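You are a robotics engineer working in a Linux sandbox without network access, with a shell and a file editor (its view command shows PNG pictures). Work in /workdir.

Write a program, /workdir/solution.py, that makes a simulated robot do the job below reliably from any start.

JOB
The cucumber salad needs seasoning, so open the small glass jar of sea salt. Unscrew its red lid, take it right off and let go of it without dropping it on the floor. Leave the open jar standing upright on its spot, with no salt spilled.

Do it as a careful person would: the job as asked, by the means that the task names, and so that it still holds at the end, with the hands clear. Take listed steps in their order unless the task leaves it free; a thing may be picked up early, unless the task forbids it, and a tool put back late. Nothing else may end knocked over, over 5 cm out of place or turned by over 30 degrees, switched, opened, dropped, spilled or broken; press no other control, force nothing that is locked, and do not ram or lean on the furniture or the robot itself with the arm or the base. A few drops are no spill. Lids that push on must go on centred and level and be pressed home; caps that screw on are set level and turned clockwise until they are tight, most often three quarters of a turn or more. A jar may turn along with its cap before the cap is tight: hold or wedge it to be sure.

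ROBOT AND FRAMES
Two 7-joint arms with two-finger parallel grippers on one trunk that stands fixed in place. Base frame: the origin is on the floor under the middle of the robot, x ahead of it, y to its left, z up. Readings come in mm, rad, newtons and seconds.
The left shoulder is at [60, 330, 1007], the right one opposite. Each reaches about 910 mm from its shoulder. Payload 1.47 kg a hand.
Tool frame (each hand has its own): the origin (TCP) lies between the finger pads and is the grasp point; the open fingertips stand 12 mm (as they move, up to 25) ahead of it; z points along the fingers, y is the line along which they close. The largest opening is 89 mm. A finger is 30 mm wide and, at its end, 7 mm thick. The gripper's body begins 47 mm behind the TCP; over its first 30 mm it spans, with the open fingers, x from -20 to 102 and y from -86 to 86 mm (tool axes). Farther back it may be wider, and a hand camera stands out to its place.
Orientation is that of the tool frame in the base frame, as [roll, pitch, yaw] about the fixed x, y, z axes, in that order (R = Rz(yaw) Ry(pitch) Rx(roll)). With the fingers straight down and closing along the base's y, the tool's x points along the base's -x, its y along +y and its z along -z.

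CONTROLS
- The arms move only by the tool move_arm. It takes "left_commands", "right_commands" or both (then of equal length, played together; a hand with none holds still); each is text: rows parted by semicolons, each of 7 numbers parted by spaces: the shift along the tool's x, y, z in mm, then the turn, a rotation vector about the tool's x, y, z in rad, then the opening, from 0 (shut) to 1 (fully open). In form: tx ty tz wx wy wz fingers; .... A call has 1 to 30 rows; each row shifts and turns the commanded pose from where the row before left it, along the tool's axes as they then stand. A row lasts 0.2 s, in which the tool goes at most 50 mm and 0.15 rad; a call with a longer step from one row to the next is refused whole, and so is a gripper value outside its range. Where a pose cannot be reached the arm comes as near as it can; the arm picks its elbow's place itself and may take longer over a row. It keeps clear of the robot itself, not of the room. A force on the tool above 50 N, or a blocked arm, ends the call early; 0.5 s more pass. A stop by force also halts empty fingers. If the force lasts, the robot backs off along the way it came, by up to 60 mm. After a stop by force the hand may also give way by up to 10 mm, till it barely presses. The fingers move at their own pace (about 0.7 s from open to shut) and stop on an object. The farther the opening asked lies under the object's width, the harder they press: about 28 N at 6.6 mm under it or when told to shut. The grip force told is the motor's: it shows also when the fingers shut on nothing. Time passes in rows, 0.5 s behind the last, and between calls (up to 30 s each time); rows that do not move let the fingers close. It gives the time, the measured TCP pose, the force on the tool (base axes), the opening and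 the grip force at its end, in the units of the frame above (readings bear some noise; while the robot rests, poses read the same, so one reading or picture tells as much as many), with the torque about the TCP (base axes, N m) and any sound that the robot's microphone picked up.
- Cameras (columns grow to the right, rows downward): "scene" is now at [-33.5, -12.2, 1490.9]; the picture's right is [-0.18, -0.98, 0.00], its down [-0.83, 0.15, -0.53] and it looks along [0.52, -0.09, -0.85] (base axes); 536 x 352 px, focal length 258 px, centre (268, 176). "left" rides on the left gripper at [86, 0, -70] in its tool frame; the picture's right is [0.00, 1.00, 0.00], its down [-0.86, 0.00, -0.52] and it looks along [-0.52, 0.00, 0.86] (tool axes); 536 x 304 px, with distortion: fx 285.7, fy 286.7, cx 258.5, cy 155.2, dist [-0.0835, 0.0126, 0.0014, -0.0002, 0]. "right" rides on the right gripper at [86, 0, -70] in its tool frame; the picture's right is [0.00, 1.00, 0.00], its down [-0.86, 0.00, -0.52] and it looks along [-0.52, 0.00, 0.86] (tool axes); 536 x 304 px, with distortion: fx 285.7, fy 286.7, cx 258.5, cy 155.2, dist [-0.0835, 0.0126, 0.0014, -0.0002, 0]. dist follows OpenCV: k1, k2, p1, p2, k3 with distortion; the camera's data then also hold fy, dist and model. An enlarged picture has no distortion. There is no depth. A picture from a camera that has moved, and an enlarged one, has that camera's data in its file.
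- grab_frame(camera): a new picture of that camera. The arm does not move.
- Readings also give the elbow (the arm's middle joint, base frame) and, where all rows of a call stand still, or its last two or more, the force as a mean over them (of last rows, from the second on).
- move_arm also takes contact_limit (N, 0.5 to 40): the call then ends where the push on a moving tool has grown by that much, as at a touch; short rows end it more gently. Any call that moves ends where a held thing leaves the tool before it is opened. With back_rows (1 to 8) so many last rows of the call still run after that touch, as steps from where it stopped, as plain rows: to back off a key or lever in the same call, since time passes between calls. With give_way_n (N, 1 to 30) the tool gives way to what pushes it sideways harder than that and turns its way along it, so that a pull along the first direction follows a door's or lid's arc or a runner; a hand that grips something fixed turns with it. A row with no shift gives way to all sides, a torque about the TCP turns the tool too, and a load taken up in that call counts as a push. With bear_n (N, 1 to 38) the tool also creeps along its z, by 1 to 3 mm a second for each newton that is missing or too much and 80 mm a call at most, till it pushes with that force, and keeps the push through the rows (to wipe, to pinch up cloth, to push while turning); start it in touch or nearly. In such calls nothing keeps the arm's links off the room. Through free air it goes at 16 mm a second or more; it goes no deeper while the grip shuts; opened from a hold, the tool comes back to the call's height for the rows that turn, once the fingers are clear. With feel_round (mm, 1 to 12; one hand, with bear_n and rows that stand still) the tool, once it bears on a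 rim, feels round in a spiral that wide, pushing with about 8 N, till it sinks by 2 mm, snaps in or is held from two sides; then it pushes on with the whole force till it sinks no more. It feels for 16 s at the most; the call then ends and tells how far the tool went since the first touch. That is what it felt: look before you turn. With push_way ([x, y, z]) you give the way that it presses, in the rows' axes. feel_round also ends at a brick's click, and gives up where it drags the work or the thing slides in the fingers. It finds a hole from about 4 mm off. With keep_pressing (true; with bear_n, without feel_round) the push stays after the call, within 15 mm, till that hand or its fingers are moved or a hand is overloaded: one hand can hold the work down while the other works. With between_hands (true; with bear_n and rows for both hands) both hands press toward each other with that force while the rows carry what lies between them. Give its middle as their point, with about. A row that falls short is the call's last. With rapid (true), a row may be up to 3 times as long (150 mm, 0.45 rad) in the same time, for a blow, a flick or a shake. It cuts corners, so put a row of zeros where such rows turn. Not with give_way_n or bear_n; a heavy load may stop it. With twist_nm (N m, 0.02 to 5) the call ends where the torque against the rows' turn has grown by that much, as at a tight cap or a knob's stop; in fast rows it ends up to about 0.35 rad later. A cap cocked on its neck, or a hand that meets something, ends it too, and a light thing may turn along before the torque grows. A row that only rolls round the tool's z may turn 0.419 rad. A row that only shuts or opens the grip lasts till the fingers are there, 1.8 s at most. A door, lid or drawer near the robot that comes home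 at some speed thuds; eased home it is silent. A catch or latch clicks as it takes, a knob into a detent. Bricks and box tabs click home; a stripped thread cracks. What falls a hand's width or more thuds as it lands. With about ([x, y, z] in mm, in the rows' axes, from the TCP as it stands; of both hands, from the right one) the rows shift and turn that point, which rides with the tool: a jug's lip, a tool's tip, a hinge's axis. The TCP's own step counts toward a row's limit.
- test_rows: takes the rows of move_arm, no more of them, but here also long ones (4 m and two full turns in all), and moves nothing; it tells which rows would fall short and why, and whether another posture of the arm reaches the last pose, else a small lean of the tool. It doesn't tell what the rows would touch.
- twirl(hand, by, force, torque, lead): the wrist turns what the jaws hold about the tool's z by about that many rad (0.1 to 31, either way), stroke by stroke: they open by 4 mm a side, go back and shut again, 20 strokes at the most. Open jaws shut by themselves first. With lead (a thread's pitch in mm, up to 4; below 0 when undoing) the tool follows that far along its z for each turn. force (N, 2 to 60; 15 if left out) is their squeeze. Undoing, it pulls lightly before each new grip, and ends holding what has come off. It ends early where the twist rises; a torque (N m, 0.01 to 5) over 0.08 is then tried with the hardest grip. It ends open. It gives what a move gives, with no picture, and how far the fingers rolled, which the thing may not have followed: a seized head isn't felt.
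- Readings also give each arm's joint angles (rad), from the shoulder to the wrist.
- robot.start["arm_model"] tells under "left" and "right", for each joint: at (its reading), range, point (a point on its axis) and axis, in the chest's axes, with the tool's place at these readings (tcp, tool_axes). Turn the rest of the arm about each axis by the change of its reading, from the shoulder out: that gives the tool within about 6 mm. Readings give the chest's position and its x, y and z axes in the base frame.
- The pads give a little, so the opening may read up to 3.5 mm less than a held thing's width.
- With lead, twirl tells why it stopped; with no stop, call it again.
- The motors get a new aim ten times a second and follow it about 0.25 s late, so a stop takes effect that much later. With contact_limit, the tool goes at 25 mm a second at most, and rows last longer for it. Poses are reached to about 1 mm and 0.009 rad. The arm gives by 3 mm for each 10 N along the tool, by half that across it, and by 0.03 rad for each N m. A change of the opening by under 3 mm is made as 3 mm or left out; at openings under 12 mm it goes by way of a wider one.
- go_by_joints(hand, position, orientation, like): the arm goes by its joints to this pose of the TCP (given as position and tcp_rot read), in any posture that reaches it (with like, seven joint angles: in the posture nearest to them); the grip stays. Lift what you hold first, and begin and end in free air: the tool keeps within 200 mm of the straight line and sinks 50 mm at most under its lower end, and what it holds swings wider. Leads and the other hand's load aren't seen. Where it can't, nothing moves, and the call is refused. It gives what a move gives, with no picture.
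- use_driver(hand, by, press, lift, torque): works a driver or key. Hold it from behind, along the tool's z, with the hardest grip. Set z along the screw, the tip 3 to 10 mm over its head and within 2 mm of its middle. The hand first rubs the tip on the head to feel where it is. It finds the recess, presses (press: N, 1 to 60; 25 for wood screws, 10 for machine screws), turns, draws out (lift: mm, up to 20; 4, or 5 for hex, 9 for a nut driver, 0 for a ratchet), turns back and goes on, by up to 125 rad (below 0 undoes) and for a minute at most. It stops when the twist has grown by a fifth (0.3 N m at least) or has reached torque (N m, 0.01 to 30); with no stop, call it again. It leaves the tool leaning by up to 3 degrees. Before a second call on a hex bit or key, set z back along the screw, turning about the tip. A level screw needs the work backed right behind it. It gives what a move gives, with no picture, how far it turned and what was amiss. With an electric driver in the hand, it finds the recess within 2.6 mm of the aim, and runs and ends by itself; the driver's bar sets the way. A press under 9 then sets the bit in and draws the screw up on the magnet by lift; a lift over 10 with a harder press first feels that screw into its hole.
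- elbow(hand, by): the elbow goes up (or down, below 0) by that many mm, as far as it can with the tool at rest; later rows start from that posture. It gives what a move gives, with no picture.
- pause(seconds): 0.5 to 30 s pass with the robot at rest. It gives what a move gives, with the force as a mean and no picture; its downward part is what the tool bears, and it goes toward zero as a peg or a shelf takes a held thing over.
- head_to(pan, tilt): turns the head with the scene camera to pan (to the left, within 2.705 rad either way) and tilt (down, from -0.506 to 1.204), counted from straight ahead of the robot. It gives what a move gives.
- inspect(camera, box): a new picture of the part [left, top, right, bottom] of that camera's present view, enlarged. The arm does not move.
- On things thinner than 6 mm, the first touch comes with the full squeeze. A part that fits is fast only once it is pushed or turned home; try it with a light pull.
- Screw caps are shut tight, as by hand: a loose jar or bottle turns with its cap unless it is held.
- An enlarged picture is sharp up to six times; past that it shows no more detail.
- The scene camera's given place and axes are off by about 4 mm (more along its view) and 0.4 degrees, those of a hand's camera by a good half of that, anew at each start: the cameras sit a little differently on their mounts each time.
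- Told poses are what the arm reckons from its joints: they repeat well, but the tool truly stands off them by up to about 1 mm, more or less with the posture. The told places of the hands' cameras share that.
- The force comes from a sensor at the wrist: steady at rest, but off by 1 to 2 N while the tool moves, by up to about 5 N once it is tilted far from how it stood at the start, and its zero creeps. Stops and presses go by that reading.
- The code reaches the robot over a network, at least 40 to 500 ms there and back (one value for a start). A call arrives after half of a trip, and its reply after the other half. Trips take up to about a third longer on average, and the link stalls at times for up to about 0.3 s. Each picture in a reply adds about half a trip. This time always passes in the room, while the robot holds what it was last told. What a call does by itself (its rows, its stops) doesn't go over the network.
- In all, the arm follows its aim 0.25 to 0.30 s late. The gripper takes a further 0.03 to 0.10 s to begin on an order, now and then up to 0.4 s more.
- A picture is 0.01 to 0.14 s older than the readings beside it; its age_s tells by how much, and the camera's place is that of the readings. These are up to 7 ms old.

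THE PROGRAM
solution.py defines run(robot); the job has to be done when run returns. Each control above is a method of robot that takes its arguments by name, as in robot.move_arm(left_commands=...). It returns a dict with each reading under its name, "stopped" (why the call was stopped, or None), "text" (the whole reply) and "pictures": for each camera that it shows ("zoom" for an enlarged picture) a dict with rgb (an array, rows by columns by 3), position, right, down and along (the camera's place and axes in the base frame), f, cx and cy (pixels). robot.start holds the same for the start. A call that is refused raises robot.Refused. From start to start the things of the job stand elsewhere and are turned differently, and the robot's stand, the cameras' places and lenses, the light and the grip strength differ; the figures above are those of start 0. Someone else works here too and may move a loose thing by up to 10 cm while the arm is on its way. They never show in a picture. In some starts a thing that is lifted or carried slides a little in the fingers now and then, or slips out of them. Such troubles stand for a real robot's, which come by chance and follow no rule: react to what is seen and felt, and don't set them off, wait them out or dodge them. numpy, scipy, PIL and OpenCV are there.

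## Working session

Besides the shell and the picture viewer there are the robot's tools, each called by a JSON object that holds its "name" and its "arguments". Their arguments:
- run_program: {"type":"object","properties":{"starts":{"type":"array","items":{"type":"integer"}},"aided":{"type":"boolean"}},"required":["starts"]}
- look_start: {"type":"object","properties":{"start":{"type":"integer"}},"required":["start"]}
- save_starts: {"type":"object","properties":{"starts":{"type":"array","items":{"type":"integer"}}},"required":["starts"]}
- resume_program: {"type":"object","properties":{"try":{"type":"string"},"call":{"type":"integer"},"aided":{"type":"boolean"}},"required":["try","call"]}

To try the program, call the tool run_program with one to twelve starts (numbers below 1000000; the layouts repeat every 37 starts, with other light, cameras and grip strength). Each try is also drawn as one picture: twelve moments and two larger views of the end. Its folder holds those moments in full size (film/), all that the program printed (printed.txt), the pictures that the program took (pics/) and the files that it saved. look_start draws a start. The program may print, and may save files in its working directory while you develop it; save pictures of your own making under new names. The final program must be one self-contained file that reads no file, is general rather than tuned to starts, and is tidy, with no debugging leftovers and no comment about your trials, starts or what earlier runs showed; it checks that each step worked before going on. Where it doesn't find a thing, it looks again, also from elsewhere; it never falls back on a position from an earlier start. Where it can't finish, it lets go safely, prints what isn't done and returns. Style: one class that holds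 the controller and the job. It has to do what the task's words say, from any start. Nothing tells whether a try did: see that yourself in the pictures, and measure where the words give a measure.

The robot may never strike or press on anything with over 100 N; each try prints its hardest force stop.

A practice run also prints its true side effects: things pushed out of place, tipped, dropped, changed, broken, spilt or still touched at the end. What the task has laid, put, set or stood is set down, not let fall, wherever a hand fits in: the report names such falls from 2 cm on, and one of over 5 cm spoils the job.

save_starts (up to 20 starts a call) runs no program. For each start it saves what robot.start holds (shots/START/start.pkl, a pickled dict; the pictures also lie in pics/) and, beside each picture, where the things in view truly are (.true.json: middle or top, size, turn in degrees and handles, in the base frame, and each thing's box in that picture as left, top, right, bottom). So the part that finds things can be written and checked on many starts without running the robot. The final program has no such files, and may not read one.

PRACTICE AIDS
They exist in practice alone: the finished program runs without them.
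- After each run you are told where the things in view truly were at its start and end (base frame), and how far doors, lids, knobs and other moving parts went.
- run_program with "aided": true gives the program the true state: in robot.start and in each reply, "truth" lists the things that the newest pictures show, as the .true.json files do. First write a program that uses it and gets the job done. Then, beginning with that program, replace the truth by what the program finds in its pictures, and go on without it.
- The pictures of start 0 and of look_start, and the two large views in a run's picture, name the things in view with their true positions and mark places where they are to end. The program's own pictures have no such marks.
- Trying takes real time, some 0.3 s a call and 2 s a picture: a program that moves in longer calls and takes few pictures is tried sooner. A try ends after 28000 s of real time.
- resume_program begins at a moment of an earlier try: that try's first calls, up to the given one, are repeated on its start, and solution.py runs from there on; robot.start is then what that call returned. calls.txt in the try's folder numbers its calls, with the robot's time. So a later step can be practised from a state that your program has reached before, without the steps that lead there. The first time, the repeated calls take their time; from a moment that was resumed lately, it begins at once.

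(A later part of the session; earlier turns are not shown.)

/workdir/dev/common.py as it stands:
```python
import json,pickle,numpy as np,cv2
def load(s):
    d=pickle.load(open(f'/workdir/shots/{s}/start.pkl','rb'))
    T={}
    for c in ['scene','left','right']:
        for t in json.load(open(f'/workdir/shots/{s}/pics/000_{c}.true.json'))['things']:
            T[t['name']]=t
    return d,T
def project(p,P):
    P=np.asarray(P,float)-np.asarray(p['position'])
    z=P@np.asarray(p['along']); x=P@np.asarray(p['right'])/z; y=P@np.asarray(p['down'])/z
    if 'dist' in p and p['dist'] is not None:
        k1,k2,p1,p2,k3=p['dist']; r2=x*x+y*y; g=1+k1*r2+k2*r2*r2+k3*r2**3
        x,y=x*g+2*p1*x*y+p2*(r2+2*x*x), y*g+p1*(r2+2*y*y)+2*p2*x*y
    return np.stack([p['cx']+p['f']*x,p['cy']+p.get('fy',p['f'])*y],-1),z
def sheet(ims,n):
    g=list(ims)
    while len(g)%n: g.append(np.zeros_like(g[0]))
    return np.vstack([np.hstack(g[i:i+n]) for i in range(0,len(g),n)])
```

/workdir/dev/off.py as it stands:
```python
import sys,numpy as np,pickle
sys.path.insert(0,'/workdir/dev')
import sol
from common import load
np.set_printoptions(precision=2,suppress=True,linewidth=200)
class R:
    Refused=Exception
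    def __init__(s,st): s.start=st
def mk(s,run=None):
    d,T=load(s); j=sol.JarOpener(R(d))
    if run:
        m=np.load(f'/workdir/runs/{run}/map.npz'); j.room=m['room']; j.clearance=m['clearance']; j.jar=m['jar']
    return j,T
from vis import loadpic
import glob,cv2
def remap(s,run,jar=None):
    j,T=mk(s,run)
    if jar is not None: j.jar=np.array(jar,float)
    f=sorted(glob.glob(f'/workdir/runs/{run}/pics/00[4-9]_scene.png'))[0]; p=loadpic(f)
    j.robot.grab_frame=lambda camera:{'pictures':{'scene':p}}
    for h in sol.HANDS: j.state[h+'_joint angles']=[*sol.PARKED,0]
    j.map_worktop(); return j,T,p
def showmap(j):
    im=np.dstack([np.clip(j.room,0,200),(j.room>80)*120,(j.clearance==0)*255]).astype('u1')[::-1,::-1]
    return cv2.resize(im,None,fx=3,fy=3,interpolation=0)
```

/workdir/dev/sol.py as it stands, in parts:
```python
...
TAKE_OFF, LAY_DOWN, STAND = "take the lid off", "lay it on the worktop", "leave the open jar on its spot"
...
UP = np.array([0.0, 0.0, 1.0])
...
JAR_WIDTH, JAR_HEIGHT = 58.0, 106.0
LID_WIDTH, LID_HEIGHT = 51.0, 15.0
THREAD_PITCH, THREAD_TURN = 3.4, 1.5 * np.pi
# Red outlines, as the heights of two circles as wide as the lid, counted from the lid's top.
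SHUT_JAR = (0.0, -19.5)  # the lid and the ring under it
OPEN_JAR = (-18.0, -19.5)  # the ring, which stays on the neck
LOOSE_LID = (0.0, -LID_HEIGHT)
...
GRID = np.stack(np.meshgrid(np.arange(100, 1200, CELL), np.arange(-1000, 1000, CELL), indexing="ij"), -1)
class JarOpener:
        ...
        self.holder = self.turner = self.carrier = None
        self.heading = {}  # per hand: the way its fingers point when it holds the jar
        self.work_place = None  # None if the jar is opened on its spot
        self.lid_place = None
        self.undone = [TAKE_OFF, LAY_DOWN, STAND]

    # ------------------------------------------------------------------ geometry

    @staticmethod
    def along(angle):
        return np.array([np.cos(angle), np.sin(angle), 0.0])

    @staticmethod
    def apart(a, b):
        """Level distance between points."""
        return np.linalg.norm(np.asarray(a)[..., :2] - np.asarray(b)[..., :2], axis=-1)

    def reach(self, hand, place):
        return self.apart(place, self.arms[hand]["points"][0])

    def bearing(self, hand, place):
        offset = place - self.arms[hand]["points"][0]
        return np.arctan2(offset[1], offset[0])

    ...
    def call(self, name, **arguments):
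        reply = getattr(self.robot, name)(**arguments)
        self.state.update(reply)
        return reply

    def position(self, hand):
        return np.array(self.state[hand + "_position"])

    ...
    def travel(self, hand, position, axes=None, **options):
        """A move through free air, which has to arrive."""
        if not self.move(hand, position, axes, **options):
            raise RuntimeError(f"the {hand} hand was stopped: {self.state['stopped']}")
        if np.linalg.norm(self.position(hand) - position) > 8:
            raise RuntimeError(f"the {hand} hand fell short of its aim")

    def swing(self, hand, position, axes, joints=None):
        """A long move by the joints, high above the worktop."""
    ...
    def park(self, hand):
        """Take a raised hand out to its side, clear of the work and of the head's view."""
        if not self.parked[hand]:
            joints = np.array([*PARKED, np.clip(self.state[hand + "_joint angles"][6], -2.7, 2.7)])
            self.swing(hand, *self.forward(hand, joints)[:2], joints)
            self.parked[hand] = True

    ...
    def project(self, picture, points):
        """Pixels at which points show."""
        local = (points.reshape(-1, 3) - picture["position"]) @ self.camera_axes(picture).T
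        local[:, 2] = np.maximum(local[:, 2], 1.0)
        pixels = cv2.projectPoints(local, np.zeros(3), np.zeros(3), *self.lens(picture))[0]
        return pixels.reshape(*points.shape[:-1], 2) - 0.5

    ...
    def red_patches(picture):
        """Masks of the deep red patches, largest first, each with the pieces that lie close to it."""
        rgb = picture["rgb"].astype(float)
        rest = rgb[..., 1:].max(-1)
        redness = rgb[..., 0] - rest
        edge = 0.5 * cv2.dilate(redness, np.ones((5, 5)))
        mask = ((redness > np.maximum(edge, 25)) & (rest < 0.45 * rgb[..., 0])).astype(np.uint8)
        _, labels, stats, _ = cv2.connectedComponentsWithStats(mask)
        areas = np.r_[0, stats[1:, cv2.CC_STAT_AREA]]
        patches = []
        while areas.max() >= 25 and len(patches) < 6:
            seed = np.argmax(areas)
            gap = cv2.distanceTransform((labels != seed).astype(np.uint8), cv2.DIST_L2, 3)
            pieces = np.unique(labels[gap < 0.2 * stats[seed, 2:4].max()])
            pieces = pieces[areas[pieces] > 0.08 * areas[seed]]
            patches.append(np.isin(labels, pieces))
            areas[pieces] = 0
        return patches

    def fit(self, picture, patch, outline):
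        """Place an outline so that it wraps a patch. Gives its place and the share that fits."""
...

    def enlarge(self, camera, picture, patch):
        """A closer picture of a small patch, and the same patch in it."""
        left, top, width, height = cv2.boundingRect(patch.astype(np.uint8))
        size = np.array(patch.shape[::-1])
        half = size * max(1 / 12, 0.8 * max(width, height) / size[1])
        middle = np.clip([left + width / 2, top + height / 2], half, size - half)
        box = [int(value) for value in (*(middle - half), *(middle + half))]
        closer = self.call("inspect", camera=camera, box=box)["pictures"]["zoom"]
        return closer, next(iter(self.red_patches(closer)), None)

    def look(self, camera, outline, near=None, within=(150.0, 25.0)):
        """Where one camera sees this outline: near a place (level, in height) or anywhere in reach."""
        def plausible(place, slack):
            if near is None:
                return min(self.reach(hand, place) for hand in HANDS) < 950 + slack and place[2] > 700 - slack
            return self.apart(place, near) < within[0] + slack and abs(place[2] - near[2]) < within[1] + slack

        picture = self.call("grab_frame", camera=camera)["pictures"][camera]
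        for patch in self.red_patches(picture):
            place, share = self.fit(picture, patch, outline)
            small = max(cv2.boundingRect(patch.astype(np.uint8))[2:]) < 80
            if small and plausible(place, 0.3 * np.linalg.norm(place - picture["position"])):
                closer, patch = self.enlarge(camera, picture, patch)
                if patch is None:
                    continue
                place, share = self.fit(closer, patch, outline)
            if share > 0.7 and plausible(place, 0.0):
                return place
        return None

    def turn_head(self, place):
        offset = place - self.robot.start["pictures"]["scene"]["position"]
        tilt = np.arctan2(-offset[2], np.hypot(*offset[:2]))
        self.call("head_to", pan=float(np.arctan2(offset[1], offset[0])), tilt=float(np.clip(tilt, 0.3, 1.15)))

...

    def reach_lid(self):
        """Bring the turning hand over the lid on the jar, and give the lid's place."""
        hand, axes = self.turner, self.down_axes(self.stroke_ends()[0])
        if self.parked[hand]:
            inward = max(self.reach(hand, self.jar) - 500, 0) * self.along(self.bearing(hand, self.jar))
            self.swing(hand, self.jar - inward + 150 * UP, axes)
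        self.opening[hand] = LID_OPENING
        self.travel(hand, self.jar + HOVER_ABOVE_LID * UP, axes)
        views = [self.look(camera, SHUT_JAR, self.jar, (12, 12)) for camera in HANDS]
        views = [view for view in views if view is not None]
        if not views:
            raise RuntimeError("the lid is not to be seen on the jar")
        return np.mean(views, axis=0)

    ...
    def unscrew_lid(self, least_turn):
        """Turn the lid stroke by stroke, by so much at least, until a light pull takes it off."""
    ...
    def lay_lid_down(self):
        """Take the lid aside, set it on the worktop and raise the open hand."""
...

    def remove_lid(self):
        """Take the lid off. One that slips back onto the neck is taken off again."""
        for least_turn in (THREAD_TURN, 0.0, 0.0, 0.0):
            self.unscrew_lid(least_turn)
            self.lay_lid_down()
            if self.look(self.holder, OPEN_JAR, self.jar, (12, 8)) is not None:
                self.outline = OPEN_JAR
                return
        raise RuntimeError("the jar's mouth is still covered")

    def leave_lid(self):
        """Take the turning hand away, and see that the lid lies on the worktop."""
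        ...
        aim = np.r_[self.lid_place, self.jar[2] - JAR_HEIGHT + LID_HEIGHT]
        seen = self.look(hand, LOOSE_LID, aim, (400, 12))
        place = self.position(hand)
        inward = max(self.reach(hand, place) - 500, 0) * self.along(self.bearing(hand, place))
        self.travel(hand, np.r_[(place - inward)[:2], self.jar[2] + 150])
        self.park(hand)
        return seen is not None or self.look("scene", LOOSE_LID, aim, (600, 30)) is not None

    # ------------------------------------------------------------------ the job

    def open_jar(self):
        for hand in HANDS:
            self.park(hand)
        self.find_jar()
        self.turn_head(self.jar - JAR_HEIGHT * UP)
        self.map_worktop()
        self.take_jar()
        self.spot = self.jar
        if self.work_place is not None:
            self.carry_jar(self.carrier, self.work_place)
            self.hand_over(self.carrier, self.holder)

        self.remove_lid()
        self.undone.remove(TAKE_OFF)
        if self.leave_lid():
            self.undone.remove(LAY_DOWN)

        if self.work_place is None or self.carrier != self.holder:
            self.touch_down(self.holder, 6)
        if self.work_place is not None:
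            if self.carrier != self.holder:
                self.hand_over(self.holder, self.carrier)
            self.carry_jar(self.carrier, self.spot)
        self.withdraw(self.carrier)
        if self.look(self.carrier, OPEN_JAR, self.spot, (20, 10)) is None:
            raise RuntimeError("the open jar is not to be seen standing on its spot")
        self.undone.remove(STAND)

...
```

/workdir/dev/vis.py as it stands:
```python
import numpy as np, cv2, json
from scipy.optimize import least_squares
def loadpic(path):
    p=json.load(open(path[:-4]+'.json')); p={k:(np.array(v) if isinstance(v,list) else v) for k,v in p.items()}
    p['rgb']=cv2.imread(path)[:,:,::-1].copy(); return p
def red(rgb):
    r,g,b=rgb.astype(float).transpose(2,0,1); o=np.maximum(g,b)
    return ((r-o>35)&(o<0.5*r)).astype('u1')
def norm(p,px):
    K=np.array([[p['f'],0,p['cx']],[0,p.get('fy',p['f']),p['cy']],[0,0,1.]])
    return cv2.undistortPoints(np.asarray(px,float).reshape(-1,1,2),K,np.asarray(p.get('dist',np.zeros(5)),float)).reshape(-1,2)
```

View /workdir/dev/m.png

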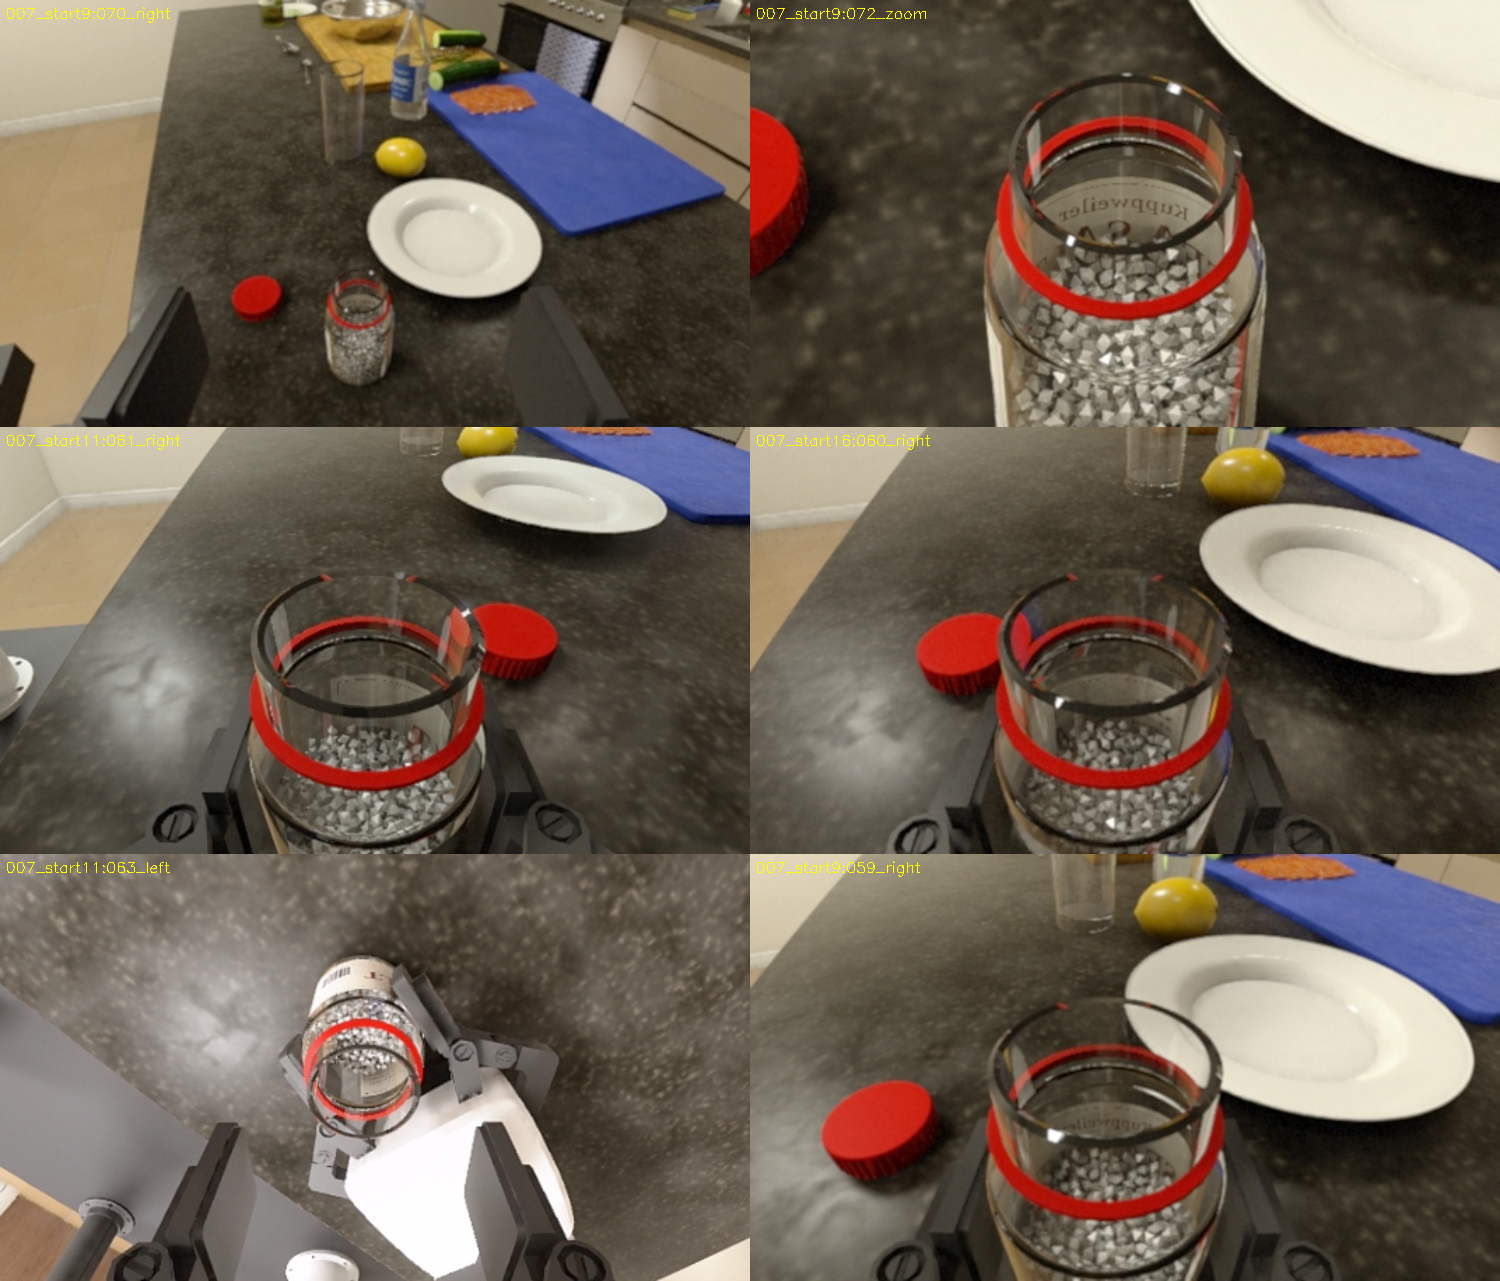

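```bash
cd /workdir; python - <<'E'
s=open('dev/sol.py').read()
def rep(old,new):
    global s
    assert s.count(old)==1,(s.count(old),old)
    s=s.replace(old,new)
rep('''    @staticmethod
    def red_patches(picture):
        """Masks of the deep red patches, largest first, each with the pieces that lie close to it."""
''','''    def red_patches(self, picture, outline):
        """Masks of the deep red patches, largest first, each with the pieces that lie close to it."""
''')
rep('''        _, labels, stats, _ = cv2.connectedComponentsWithStats(mask)
''','''        if outline == OPEN_JAR:  # the ring is thin, so what is thick is the lid that lies behind it
            thick = max(2.0, RING_THICKNESS * picture["f"] / np.linalg.norm(self.jar - picture["position"]))
            core = cv2.distanceTransform(mask, cv2.DIST_L2, 5) > thick
            mask[cv2.distanceTransform((~core).astype(np.uint8), cv2.DIST_L2, 5) < 1.6 * thick] = 0
        _, labels, stats, _ = cv2.connectedComponentsWithStats(mask)
''')
rep('''LID_WIDTH, LID_HEIGHT = 51.0, 15.0
''','''LID_WIDTH, LID_HEIGHT = 51.0, 15.0
RING_THICKNESS = 4.0
''')
rep('''    def enlarge(self, camera, picture, patch):
        """A closer picture of a small patch, and the same patch in it."""
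''','''    def enlarge(self, camera, patch):
        """A closer picture of a small patch."""
''')
rep('''        closer = self.call("inspect", camera=camera, box=box)["pictures"]["zoom"]
        return closer, next(iter(self.red_patches(closer)), None)
''','''        return self.call("inspect", camera=camera, box=box)["pictures"]["zoom"]
''')
a=s.index("        for patch in self.red_patches(picture):"); b=s.index("    def turn_head")
s=s[:a]+'''        for patch in self.red_patches(picture, outline):
            fits = [self.fit(picture, patch, outline)]
            small = max(cv2.boundingRect(patch.astype(np.uint8))[2:]) < 80
            if small and plausible(fits[0][0], 0.3 * np.linalg.norm(fits[0][0] - picture["position"])):
                closer = self.enlarge(camera, patch)
                fits = [self.fit(closer, part, outline) for part in self.red_patches(closer, outline)]
            for place, share in fits:
                if share > 0.7 and plausible(place, 0.0):
                    return place
        return None

'''+s[b:]
open('dev/sol.py','w').write(s)
E
cd dev; cat > ringtest.py <<'E'
from off import *
import re,os
for run in sorted(glob.glob('/workdir/runs/00[6-9]_*')+glob.glob('/workdir/runs/01*')):
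    log=open(run+'/log.txt').read()
    if 'work None' not in log: continue
    s=int(run.split('start')[1]); j,T=mk(s%37)
    jar=np.array([float(v) for v in re.findall(r'sal \[([^\]]*)\]',log)[-1].split()])+[0,0,54.8]; j.jar=jar
    fs=sorted(glob.glob(run+'/pics/*.png')); idx=[int(os.path.basename(f)[:3]) for f in fs]
    k=int(np.argmax(np.diff(idx)))+1
    out=[]
    for f in fs[k:]:
        p=loadpic(f); px=j.project(p,jar[None])[0]
        if not(0<px[0]<p['rgb'].shape[1] and 0<px[1]<p['rgb'].shape[0]): continue
        r=[j.fit(p,q,sol.OPEN_JAR) for q in j.red_patches(p,sol.OPEN_JAR)]
        if r:
            b=min(r,key=lambda x:np.linalg.norm(x[0]-jar)); out.append('%s d%d %s %.2f'%(os.path.basename(f)[:5],np.linalg.norm(jar-p['position']),(b[0]-jar).round(),b[1]))
        else: out.append(os.path.basename(f)[:5]+' none')
    print(s,' | '.join(out))
E
python ringtest.py
```

```text
0 060_l d79 [-4.  3. -4.] 1.00 | 061_r d212 [-3.  1.  5.] 0.98 | 071_l d320 [-4.  3. -4.] 1.00 | 073_z d320 [-4.  0. -8.] 1.00
1 060_l d77 [ 1.  1. -1.] 1.00 | 061_r d224 [ 1. -0.  2.] 1.00 | 071_l d321 [0. 3. 0.] 1.00 | 073_z d321 [ 1. -2. -6.] 1.00
25 065_l d78 [ 2. -1.  2.] 1.00 | 066_r d219 [ 0.  4. -2.] 0.98 | 076_l d321 [ 2. -1.  2.] 1.00 | 078_z d320 [ 2. -4. -3.] 1.00
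10 061_l d78 [ 0. -0.  2.] 1.00 | 062_r d215 [-1.  0. -6.] 1.00 | 072_l d322 [-0.  1.  5.] 1.00 | 074_z d322 [-0. -4. -2.] 1.00
11 061_r d74 [ 1.  3. -0.] 0.73 | 063_l d153 [-3. -1. -5.] 1.00 | 064_r d74 [ 1.  3. -0.] 0.77
13 061_l d81 [-2.  3.  3.] 1.00 | 062_r d219 [-2.  6. -1.] 0.97 | 071_l d325 [-2.  5.  5.] 1.00 | 074_z d324 [-2. -0. -2.] 1.00
14 065_r d77 [-3.  0. -2.] 1.00 | 066_l d225 [-2. -3. -0.] 1.00 | 076_r d320 [-3. -0. -1.] 1.00 | 078_z d320 [-2.  3. -6.] 1.00
15 058_l d75 [-0. -2. -1.] 1.00 | 059_r d220 [-4.  3. -2.] 0.98 | 069_l d318 [-0. -1.  1.] 1.00 | 071_z d318 [-0. -5. -6.] 1.00
16 060_r d76 [ 1.  0. -1.] 0.78 | 062_l d152 [-5. -2. -1.] 1.00 | 063_r d76 [ 1.  0. -1.] 0.78
6 061_r d76 [0. 0. 0.] 1.00 | 062_l d221 [ 1. -5. -3.] 0.90 | 072_r d320 [ 1.  1. -0.] 1.00 | 074_z d320 [ 1.  4. -4.] 1.00
7 064_l d80 [3. 1. 4.] 1.00 | 065_r d226 [ 1.  2. -3.] 1.00 | 075_l d325 [2. 2. 6.] 1.00 | 077_z d324 [ 3. -2.  0.] 1.00
8 059_l d78 [-1. -1.  2.] 0.93 | 060_r d223 [-0.  1. -1.] 0.98 | 070_l d322 [-1.  0.  3.] 1.00 | 072_z d322 [-0. -3. -2.] 1.00
9 059_r d78 [-2.  0.  2.] 0.93 | 060_l d227 [  7. -11.  -8.] 0.65 | 070_r d322 [-4. -1.  4.] 1.00 | 072_z d322 [-2.  3. -3.] 1.00
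```

```bash
cd /workdir; python - <<'E'
s=open('dev/sol.py').read()
def rep(old,new):
    global s
    assert s.count(old)==1,(s.count(old),old)
    s=s.replace(old,new)
rep("if share > 0.7 and plausible(place, 0.0):","if share > (0.55 if outline == OPEN_JAR else 0.7) and plausible(place, 0.0):")
rep("self.spot, (20, 10))","self.spot, (20, 15))")
a=s.index("    def remove_lid(self):"); b=s.index("    # ------------------------------------------------------------------ the job")
s=s[:a]+'''    def sees_lid_lying(self, camera):
        aim = np.r_[self.lid_place, self.jar[2] - JAR_HEIGHT + LID_HEIGHT]
        return self.look(camera, LOOSE_LID, aim, (600, 30)) is not None

    def remove_lid(self):
        """Take the lid off and the turning hand away. True if the lid is seen on the worktop."""
        hand = self.turner
        for least_turn in (THREAD_TURN, 0.0, 0.0, 0.0):  # it may slip back onto the neck
            self.unscrew_lid(least_turn)
            self.lay_lid_down()
            lying = self.sees_lid_lying(hand)
            if lying or self.look(self.holder, OPEN_JAR, self.jar, (12, 8)) is not None:
                self.outline = OPEN_JAR
                self.travel(hand, self.raised(hand, self.position(hand)))
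                self.park(hand)
                return lying or self.sees_lid_lying(self.holder) or self.sees_lid_lying("scene")
        raise RuntimeError("the jar's mouth is still covered")

'''+s[b:]
rep('''    def reach_lid(self):
''','''    def raised(self, hand, place):
        """A point high over a place, drawn in as far as a hand that points down needs it."""
        inward = max(self.reach(hand, place) - 500, 0) * self.along(self.bearing(hand, place))
        return np.r_[(place - inward)[:2], self.jar[2] + 150]

    def reach_lid(self):
''')
rep('''            inward = max(self.reach(hand, self.jar) - 500, 0) * self.along(self.bearing(hand, self.jar))
            self.swing(hand, self.jar - inward + 150 * UP, axes)
''','''            self.swing(hand, self.raised(hand, self.jar), axes)
''')
rep('''        self.remove_lid()
        self.undone.remove(TAKE_OFF)
        if self.leave_lid():
            self.undone.remove(LAY_DOWN)
''','''        if self.remove_lid():
            self.undone.remove(LAY_DOWN)
        self.undone.remove(TAKE_OFF)
''')
open('dev/sol.py','w').write(s)
E
cat dev/sol.py dev/spy.py > solution.py; python -c "import solution"
```

```text
(no output)
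```

{"name": "run_program", "arguments": {"starts": [54,55,56,57,58,59,60,61,63,64,65,66], "aided": true}}

```text
start 54: the program ran to its end; ended at 97 s after 57 calls; force stops 0; side effects: none; picture: runs/008_start54/film.png
truly, at the start (base frame, mm): salt jar middle [570.0, 38.0, 971.0], turned 149.0 degrees; red lid middle [570.0, 38.0, 1019.0], turned 149.0 degrees
truly, at the end (base frame, mm): salt jar middle [571.0, 39.0, 971.0], turned 149.0 degrees; red lid middle [550.0, 170.0, 927.0], turned 34.0 degrees; top end island unit drawer middle [557.0, -110.0, 788.0], slid to 0.0 (shut 0.0, open 475.0); tall glass middle [630.0, 585.0, 995.0], turned -90.0 degrees
truly, parts that move: top end island unit drawer slides from 0 (shut) to 475 (open) mm: 0 at the start, 0 to 0 on the way, 0 at the end; second end island unit drawer slides from 0 (shut) to 475 (open) mm: 0 at the start, 0 to 0 on the way, 0 at the end
    PLAN holder right carrier right {'right': 75} work None lid [550. 170.] 0.0s
The jar stands open on its spot and its lid lies on the worktop.

start 55: the program ran to its end; ended at 102 s after 70 calls; force stops 0; side effects: none; picture: runs/008_start55/film.png
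truly, at the start (base frame, mm): salt jar middle [632.0, 64.0, 971.0], turned -3.0 degrees; red lid middle [632.0, 64.0, 1019.0], turned -3.0 degrees
truly, at the end (base frame, mm): salt jar middle [633.0, 64.0, 971.0], turned -4.0 degrees; red lid middle [491.0, 179.0, 927.0], turned -119.0 degrees; top end island unit drawer middle [557.0, -60.0, 788.0], slid to 0.0 (shut 0.0, open 475.0)
truly, parts that move: top end island unit drawer slides from 0 (shut) to 475 (open) mm: 0 at the start, 0 to 0 on the way, 0 at the end; second end island unit drawer slides from 0 (shut) to 475 (open) mm: 0 at the start, 0 to 0 on the way, 0 at the end
    PLAN holder right carrier right {'right': 71} work [ 600.   100.  1027.2] lid [490. 180.] 0.0s
The jar stands open on its spot and its lid lies on the worktop.

start 56: the program ran to its end; ended at 103 s after 70 calls; force stops 0; side effects: none; picture: runs/008_start56/film.png
truly, at the start (base frame, mm): salt jar middle [666.0, 130.0, 971.0], turned 141.0 degrees; red lid middle [666.0, 130.0, 1019.0], turned 141.0 degrees; top end island unit drawer middle [607.0, -110.0, 788.0], slid to 0.0 (shut 0.0, open 475.0)
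truly, at the end (base frame, mm): salt jar middle [667.0, 130.0, 971.0], turned 142.0 degrees; red lid middle [509.0, 220.0, 927.0], turned 26.0 degrees; top end island unit drawer middle [607.0, -110.0, 788.0], slid to 0.0 (shut 0.0, open 475.0)
truly, parts that move: top end island unit drawer slides from 0 (shut) to 475 (open) mm: 0 at the start, 0 to 0 on the way, 0 at the end; second end island unit drawer slides from 0 (shut) to 475 (open) mm: 0 at the start, 0 to 0 on the way, 0 at the end
    PLAN holder right carrier right {'right': 71} work [ 620.   140.  1016.3] lid [510. 220.] 0.0s
The jar stands open on its spot and its lid lies on the worktop.

start 57: the program ran to its end; ended at 87 s after 59 calls; force stops 0; side effects: none; picture: runs/008_start57/film.png
truly, at the start (base frame, mm): salt jar middle [524.0, -5.0, 971.0], turned 63.0 degrees; red lid middle [524.0, -5.0, 1019.0], turned 63.0 degrees
truly, at the end (base frame, mm): salt jar middle [524.0, -5.0, 971.0], turned 63.0 degrees; red lid middle [520.0, -140.0, 927.0], turned -51.0 degrees; salad plate middle [753.0, 300.0, 932.0], turned -90.0 degrees
truly, parts that move: top end island unit drawer slides from 0 (shut) to 475 (open) mm: 0 at the start, 0 to 0 on the way, 0 at the end; second end island unit drawer slides from 0 (shut) to 475 (open) mm: 0 at the start, 0 to 0 on the way, 0 at the end
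    PLAN holder left carrier left {'left': -77} work None lid [ 520. -140.] 0.0s
The jar stands open on its spot and its lid lies on the worktop.

start 58: the program ran to its end; ended at 92 s after 58 calls; force stops 0; side effects: none; picture: runs/008_start58/film.png
truly, at the start (base frame, mm): salt jar middle [500.0, -248.0, 971.0], turned 48.0 degrees; red lid middle [500.0, -248.0, 1019.0], turned 48.0 degrees
truly, at the end (base frame, mm): salt jar middle [497.0, -248.0, 971.0], turned 47.0 degrees; red lid middle [620.0, -310.0, 927.0], turned -67.0 degrees; top end island unit drawer middle [607.0, -160.0, 788.0], slid to 0.0 (shut 0.0, open 475.0)
truly, parts that move: top end island unit drawer slides from 0 (shut) to 475 (open) mm: 0 at the start, 0 to 0 on the way, 0 at the end; second end island unit drawer slides from 0 (shut) to 475 (open) mm: 0 at the start, 0 to 0 on the way, 0 at the end
    PLAN holder left carrier left {'left': -88} work None lid [ 620. -310.] 0.0s
The jar stands open on its spot and its lid lies on the worktop.

start 59: the program ran to its end; ended at 9 s after 6 calls; force stops 0; side effects: none; picture: runs/008_start59/film.png
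truly, at the start (base frame, mm): salt jar middle [406.0, -13.0, 971.0], turned -174.0 degrees; red lid middle [406.0, -13.0, 1019.0], turned -174.0 degrees
truly, at the end (base frame, mm): salt jar middle [406.0, -13.0, 971.0], turned -174.0 degrees
Stopped, as there is no free place where both hands reach the jar.
Not done, or not seen to be done: take the lid off, lay it on the worktop, leave the open jar on its spot.

start 60: the program ran to its end; ended at 105 s after 57 calls; force stops 0; side effects: none; picture: runs/008_start60/film.png
truly, at the start (base frame, mm): salt jar middle [511.0, -142.0, 971.0], turned 85.0 degrees; red lid middle [511.0, -142.0, 1019.0], turned 85.0 degrees
truly, at the end (base frame, mm): salt jar middle [511.0, -142.0, 971.0], turned 85.0 degrees; red lid middle [580.0, -251.0, 927.0], turned -30.0 degrees; top end island unit drawer middle [607.0, -160.0, 788.0], slid to 0.0 (shut 0.0, open 475.0)
truly, parts that move: top end island unit drawer slides from 0 (shut) to 475 (open) mm: 0 at the start, 0 to 0 on the way, 0 at the end; second end island unit drawer slides from 0 (shut) to 475 (open) mm: 0 at the start, 0 to 0 on the way, 0 at the end
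    PLAN holder left carrier left {'left': -84} work None lid [ 580. -250.] 0.0s
The jar stands open on its spot and its lid lies on the worktop.

start 61: the program ran to its end; ended at 97 s after 58 calls; force stops 0; side effects: none; picture: runs/008_start61/film.png
truly, at the start (base frame, mm): salt jar middle [446.0, 198.0, 971.0], turned 100.0 degrees; red lid middle [446.0, 198.0, 1019.0], turned 100.0 degrees; tall glass middle [630.0, 585.0, 995.0], turned -90.0 degrees; lemon middle [700.0, 520.0, 948.0], turned -50.0 degrees; salad plate middle [703.0, 350.0, 932.0], turned -90.0 degrees; bottle cap middle [794.0, 703.0, 1121.0], turned -65.0 degrees
truly, at the end (base frame, mm): salt jar middle [448.0, 199.0, 971.0], turned 99.0 degrees; red lid middle [490.0, 330.0, 927.0], turned -15.0 degrees; top end island unit drawer middle [557.0, -110.0, 788.0], slid to 0.0 (shut 0.0, open 475.0); tall glass middle [630.0, 585.0, 995.0], turned -90.0 degrees
truly, parts that move: top end island unit drawer slides from 0 (shut) to 475 (open) mm: 0 at the start, 0 to 0 on the way, 0 at the end; second end island unit drawer slides from 0 (shut) to 475 (open) mm: 0 at the start, 0 to 0 on the way, 0 at the end
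    PLAN holder right carrier right {'right': 92} work None lid [490. 330.] 0.0s
The jar stands open on its spot and its lid lies on the worktop.

start 63: the program ran to its end; ended at 84 s after 58 calls; force stops 0; side effects: none; picture: runs/008_start63/film.png
truly, at the start (base frame, mm): salt jar middle [458.0, 55.0, 971.0], turned 98.0 degrees; red lid middle [458.0, 55.0, 1019.0], turned 98.0 degrees
truly, at the end (base frame, mm): salt jar middle [460.0, 54.0, 971.0], turned 96.0 degrees; red lid middle [530.0, 159.0, 927.0], turned -20.0 degrees; top end island unit drawer middle [607.0, -60.0, 788.0], slid to 0.0 (shut 0.0, open 475.0)
truly, parts that move: top end island unit drawer slides from 0 (shut) to 475 (open) mm: 0 at the start, 0 to 0 on the way, 0 at the end; second end island unit drawer slides from 0 (shut) to 475 (open) mm: 0 at the start, 0 to 0 on the way, 0 at the end
    PLAN holder right carrier right {'right': 71} work None lid [530. 160.] 0.0s
The jar stands open on its spot and its lid lies on the worktop.

start 64: the program ran to its end; ended at 98 s after 57 calls; force stops 0; side effects: none; picture: runs/008_start64/film.png
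truly, at the start (base frame, mm): salt jar middle [505.0, -99.0, 971.0], turned 151.0 degrees; red lid middle [505.0, -99.0, 1019.0], turned 151.0 degrees
truly, at the end (base frame, mm): salt jar middle [504.0, -99.0, 971.0], turned 150.0 degrees; red lid middle [630.0, -141.0, 927.0], turned 35.0 degrees; top end island unit drawer middle [557.0, -110.0, 788.0], slid to 0.0 (shut 0.0, open 475.0); salad plate middle [703.0, 350.0, 932.0], turned -90.0 degrees
truly, parts that move: top end island unit drawer slides from 0 (shut) to 475 (open) mm: 0 at the start, 0 to 0 on the way, 0 at the end; second end island unit drawer slides from 0 (shut) to 475 (open) mm: 0 at the start, 0 to 0 on the way, 0 at the end
    PLAN holder left carrier left {'left': -84} work None lid [ 630. -140.] 0.0s
The jar stands open on its spot and its lid lies on the worktop.

start 65: the program ran to its end; ended at 96 s after 58 calls; force stops 0; side effects: none; picture: runs/008_start65/film.png
truly, at the start (base frame, mm): salt jar middle [546.0, -191.0, 971.0], turned 136.0 degrees; red lid middle [546.0, -191.0, 1019.0], turned 136.0 degrees
truly, at the end (base frame, mm): salt jar middle [544.0, -191.0, 971.0], turned 136.0 degrees; red lid middle [470.0, -300.0, 927.0], turned 20.0 degrees; top end island unit drawer middle [557.0, -160.0, 788.0], slid to 0.0 (shut 0.0, open 475.0)
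truly, parts that move: top end island unit drawer slides from 0 (shut) to 475 (open) mm: 0 at the start, 0 to 0 on the way, 0 at the end; second end island unit drawer slides from 0 (shut) to 475 (open) mm: 0 at the start, 0 to 0 on the way, 0 at the end
    PLAN holder left carrier left {'left': -83} work None lid [ 470. -300.] 0.0s
The jar stands open on its spot and its lid lies on the worktop.

start 66: the program ran to its end; ended at 98 s after 58 calls; force stops 0; side effects: none; picture: runs/008_start66/film.png
truly, at the start (base frame, mm): salt jar middle [623.0, -218.0, 971.0], turned 79.0 degrees; red lid middle [623.0, -218.0, 1019.0], turned 79.0 degrees
truly, at the end (base frame, mm): salt jar middle [624.0, -218.0, 971.0], turned 80.0 degrees; red lid middle [492.0, -270.0, 927.0], turned -35.0 degrees; top end island unit drawer middle [607.0, -110.0, 788.0], slid to 0.0 (shut 0.0, open 475.0)
truly, parts that move: top end island unit drawer slides from 0 (shut) to 475 (open) mm: 0 at the start, 0 to 0 on the way, 0 at the end; second end island unit drawer slides from 0 (shut) to 475 (open) mm: 0 at the start, 0 to 0 on the way, 0 at the end
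    PLAN holder left carrier left {'left': -76} work None lid [ 490. -270.] 0.0s
The jar stands open on its spot and its lid lies on the worktop.
```

```bash
cd /workdir; cut -c1-250 runs/008_start59/log.txt; python - <<'E'
import cv2,glob,numpy as np,sys
sys.path.insert(0,'dev')
from common import sheet
ims=[cv2.resize(cv2.imread(f),(500,275)) for f in sorted(glob.glob('runs/008_*/map.png'))]
fs=sorted(glob.glob('runs/008_start59/pics/00[3-9]*.png'));print(fs)
ims+=[cv2.resize(cv2.imread(f),(500,275)) for f in fs]
cv2.imwrite('dev/m.png',sheet(ims,3))
E
```

```text
1 t3 go_b l n1  [ 280.1  556.8 1250.5] q -0.75 -0.35 -0.03 1.55 -0.02 1.94 -2.39 F [ 0.3  0.3 -0.1] Tz 0.00 w 88.8 0.0 | oth  | sal [406. -13. 971.] y-174 t0 red [ 406.  -13. 1019.] y-174 t0  
2 t5 go_b r n1  [ 280.3 -557.3 1250.1] q -0.75 -0.35 -0.03 1.55 -0.01 1.94 -2.40 F [-0.1  0.   0. ] Tz 0.00 w 88.8 0.1 | oth  | sal [406. -13. 971.] y-174 t0 red [ 406.  -13. 1019.] y-174 t0  
    4 LOOK scene (0.0, -19.5) [ 409.6  -20.7 1028.2] err [ 3.6 -7.7  2.4] [ 407.  -21. 1032.]:1.00 [ 410.  -21. 1028.]:1.00
Stopped, as there is no free place where both hands reach the jar.
Not done, or not seen to be done: take the lid off, lay it on the worktop, leave the open jar on its spot.
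['runs/008_start59/pics/004_scene.png', 'runs/008_start59/pics/005_zoom.png', 'runs/008_start59/pics/007_scene.png']
```

View /workdir/dev/m.png

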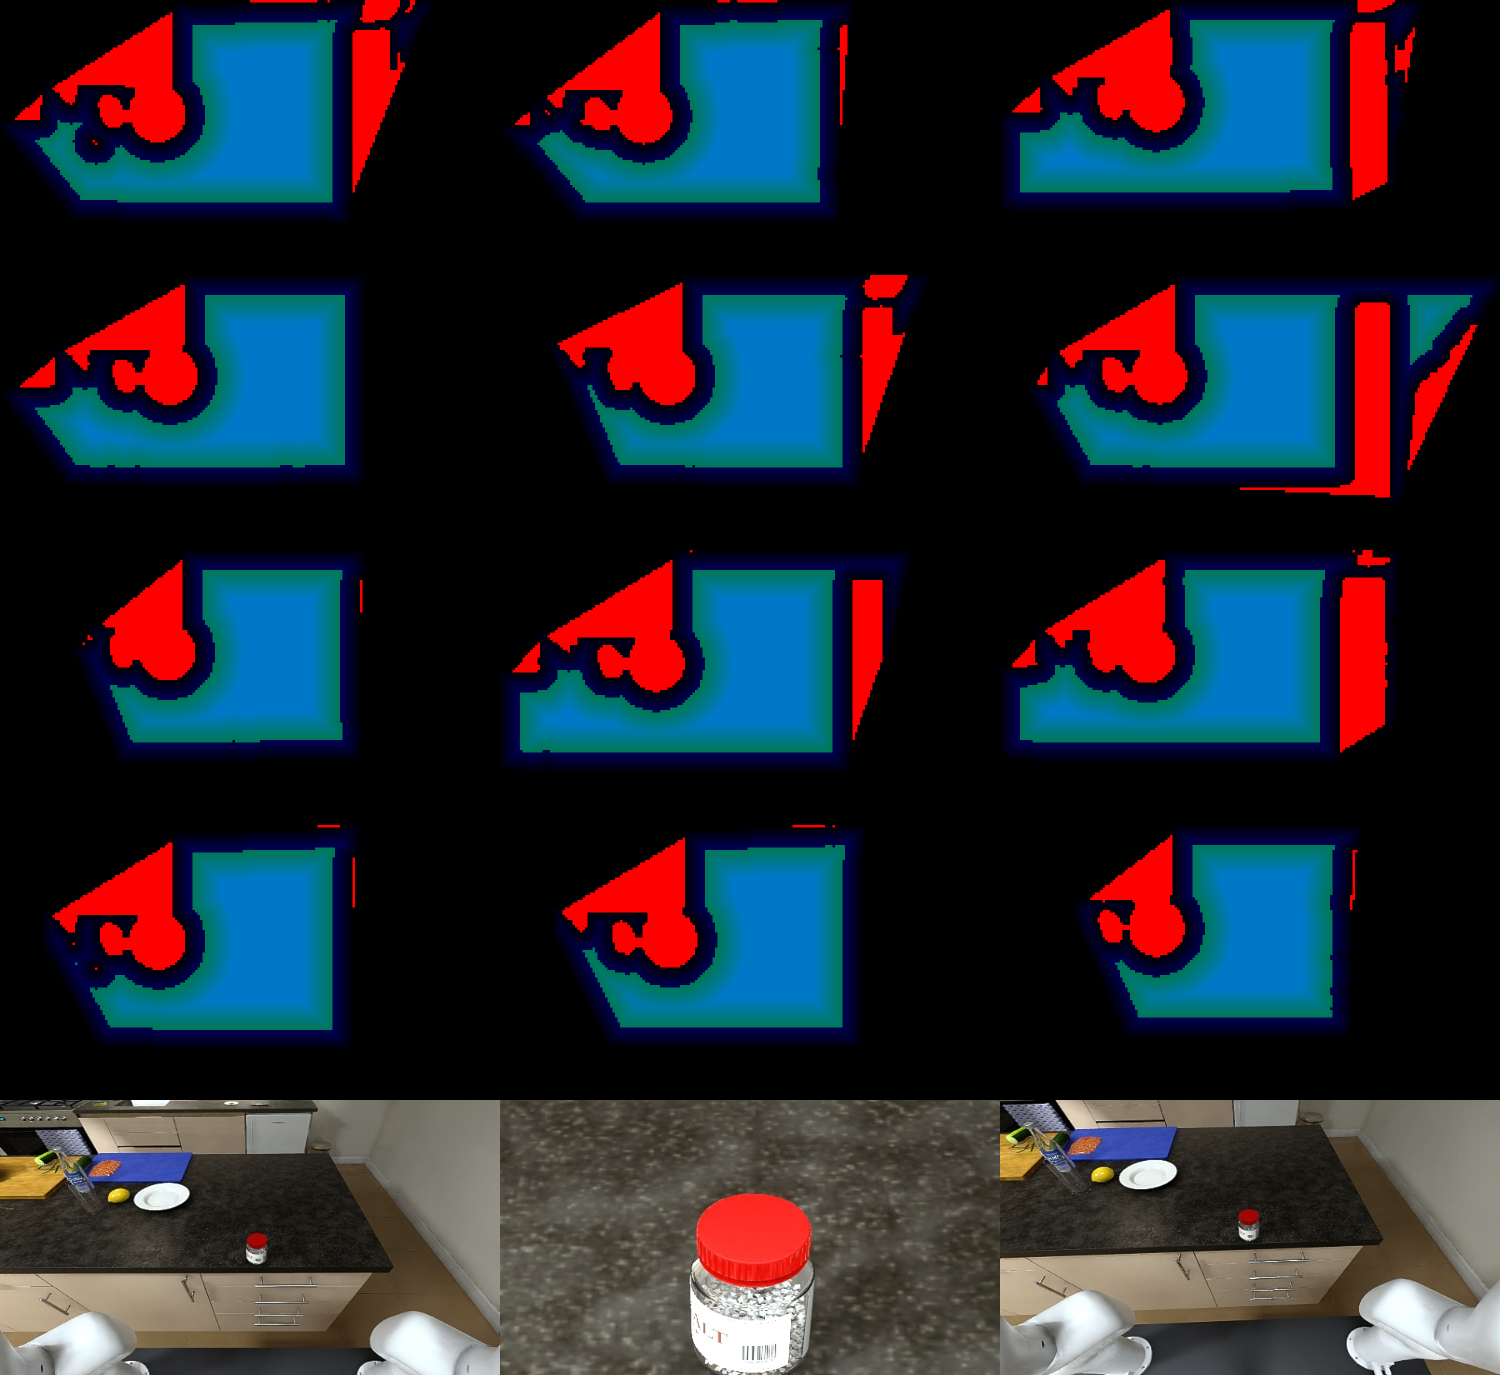

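```bash
cd /workdir/dev; cat > maptest.py <<'E'
from off import *
import re,os
def cases():
    for run in sorted(glob.glob('/workdir/runs/*/map.npz')):
        run=os.path.dirname(run); s=int(run.split('start')[1]); j,T=mk(s%37)
        j.jar=np.load(run+'/map.npz')['jar']
        fs=sorted(glob.glob(run+'/pics/00[4-9]_scene.png')); p=loadpic(fs[-1] if len(fs)<3 else fs[1])
        j.robot.grab_frame=lambda camera,p=p:{'pictures':{'scene':p}}
        for h in sol.HANDS: j.state[h+'_joint angles']=[*sol.PARKED,0]
        yield s,j,T,p
def frame(s):
    d,T=load(s%37)
    import json
    for n,off in (('salad plate',(0,0)),('top end island unit drawer',(146,460)),('lemon',(3,-170)),('tall glass',(73,-235))):
        if n in T and s%37!=6: return np.array(T[n]['centre'][:2])+off
    return None
if __name__=='__main__':
  for s,j,T,p in cases():
    o=frame(s)
    if o is None: print(s,'no frame',list(T)); continue
    px=j.project(p,np.dstack([sol.GRID,np.full(sol.GRID.shape[:2],j.jar[2]-106)])).astype('f4')
    c=cv2.remap(cv2.GaussianBlur(p['rgb'],(0,0),1.2),px,None,cv2.INTER_LINEAR).astype(float)
    X,Y=(sol.GRID-o).transpose(2,0,1); vis=(px[...,0]>2)&(px[...,0]<533)&(px[...,1]>2)&(px[...,1]<349)
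    top=vis&(X>-370)&(X<300)&(Y>-700)&(Y<-150)&(j.apart(sol.GRID,j.jar+[50,0,0])>130)
    sheen=vis&(X>-370)&(X<-150)&(Y>-150)&(Y<200)&(j.apart(sol.GRID,j.jar+[50,0,0])>130)
    floor=vis&(X>-400)&(X<300)&(Y<-790)&(Y>-860)
    cab=vis&(X<-450)&(X>-500)&(Y>-700)&(Y<200)
    w=np.median(c[top],axis=0)
    L=np.log(c+8)-np.log(w+8); tint=np.ptp(L,axis=-1); br=L.mean(-1)
    f=lambda m:'tint %.2f %.2f br %.2f %.2f'%(*np.percentile(tint[m],[2,99]),*np.percentile(br[m],[2,99.5]))
    print(s,w,'top',f(top),'| sheen',f(sheen),'| floor',f(floor),'| cab',f(cab))
E
python maptest.py
```

```text
5 no frame ['salt jar', 'red lid']
0 [25. 21. 16.] top tint 0.01 0.11 br -0.36 0.46 | sheen tint 0.01 0.13 br -0.05 0.95 | floor tint 0.36 0.52 br 0.36 0.60 | cab tint 0.02 0.53 br 0.42 1.76
1 no frame ['salt jar', 'red lid']
2 no frame ['salt jar', 'red lid']
25 no frame ['salt jar', 'red lid']
4 no frame ['salt jar']
6 no frame ['salt jar', 'red lid']
10 no frame ['salt jar', 'red lid']
11 no frame ['salt jar', 'red lid']
12 no frame ['salt jar']
13 no frame ['salt jar', 'red lid']
14 [34. 28. 18.] top tint 0.00 0.10 br -0.28 0.34 | sheen tint 0.03 0.27 br 0.01 0.87 | floor tint 0.32 0.46 br 0.41 0.66 | cab tint 0.02 0.42 br 0.66 1.58
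15 no frame ['salt jar', 'red lid']
16 [23. 19. 11.] top tint 0.00 0.10 br -0.30 0.31 | sheen tint 0.01 0.14 br 0.10 0.78 | floor tint 0.29 0.47 br 0.39 0.60 | cab tint 0.04 0.42 br 0.65 1.61
3 no frame ['salt jar']
6 no frame ['salt jar', 'red lid']
7 no frame ['salt jar', 'red lid']
8 no frame ['salt jar', 'red lid']
9 no frame ['salt jar', 'red lid']
54 no frame ['salt jar', 'red lid']
55 no frame ['salt jar', 'red lid']
56 no frame ['salt jar', 'red lid']
57 no frame ['salt jar', 'red lid']
58 no frame ['salt jar', 'red lid']
59 no frame ['salt jar', 'red lid']
60 no frame ['salt jar', 'red lid']
61 no frame ['salt jar', 'red lid']
63 no frame ['salt jar', 'red lid']
64 no frame ['salt jar', 'red lid']
65 no frame ['salt jar', 'red lid']
66 no frame ['salt jar', 'red lid']
```

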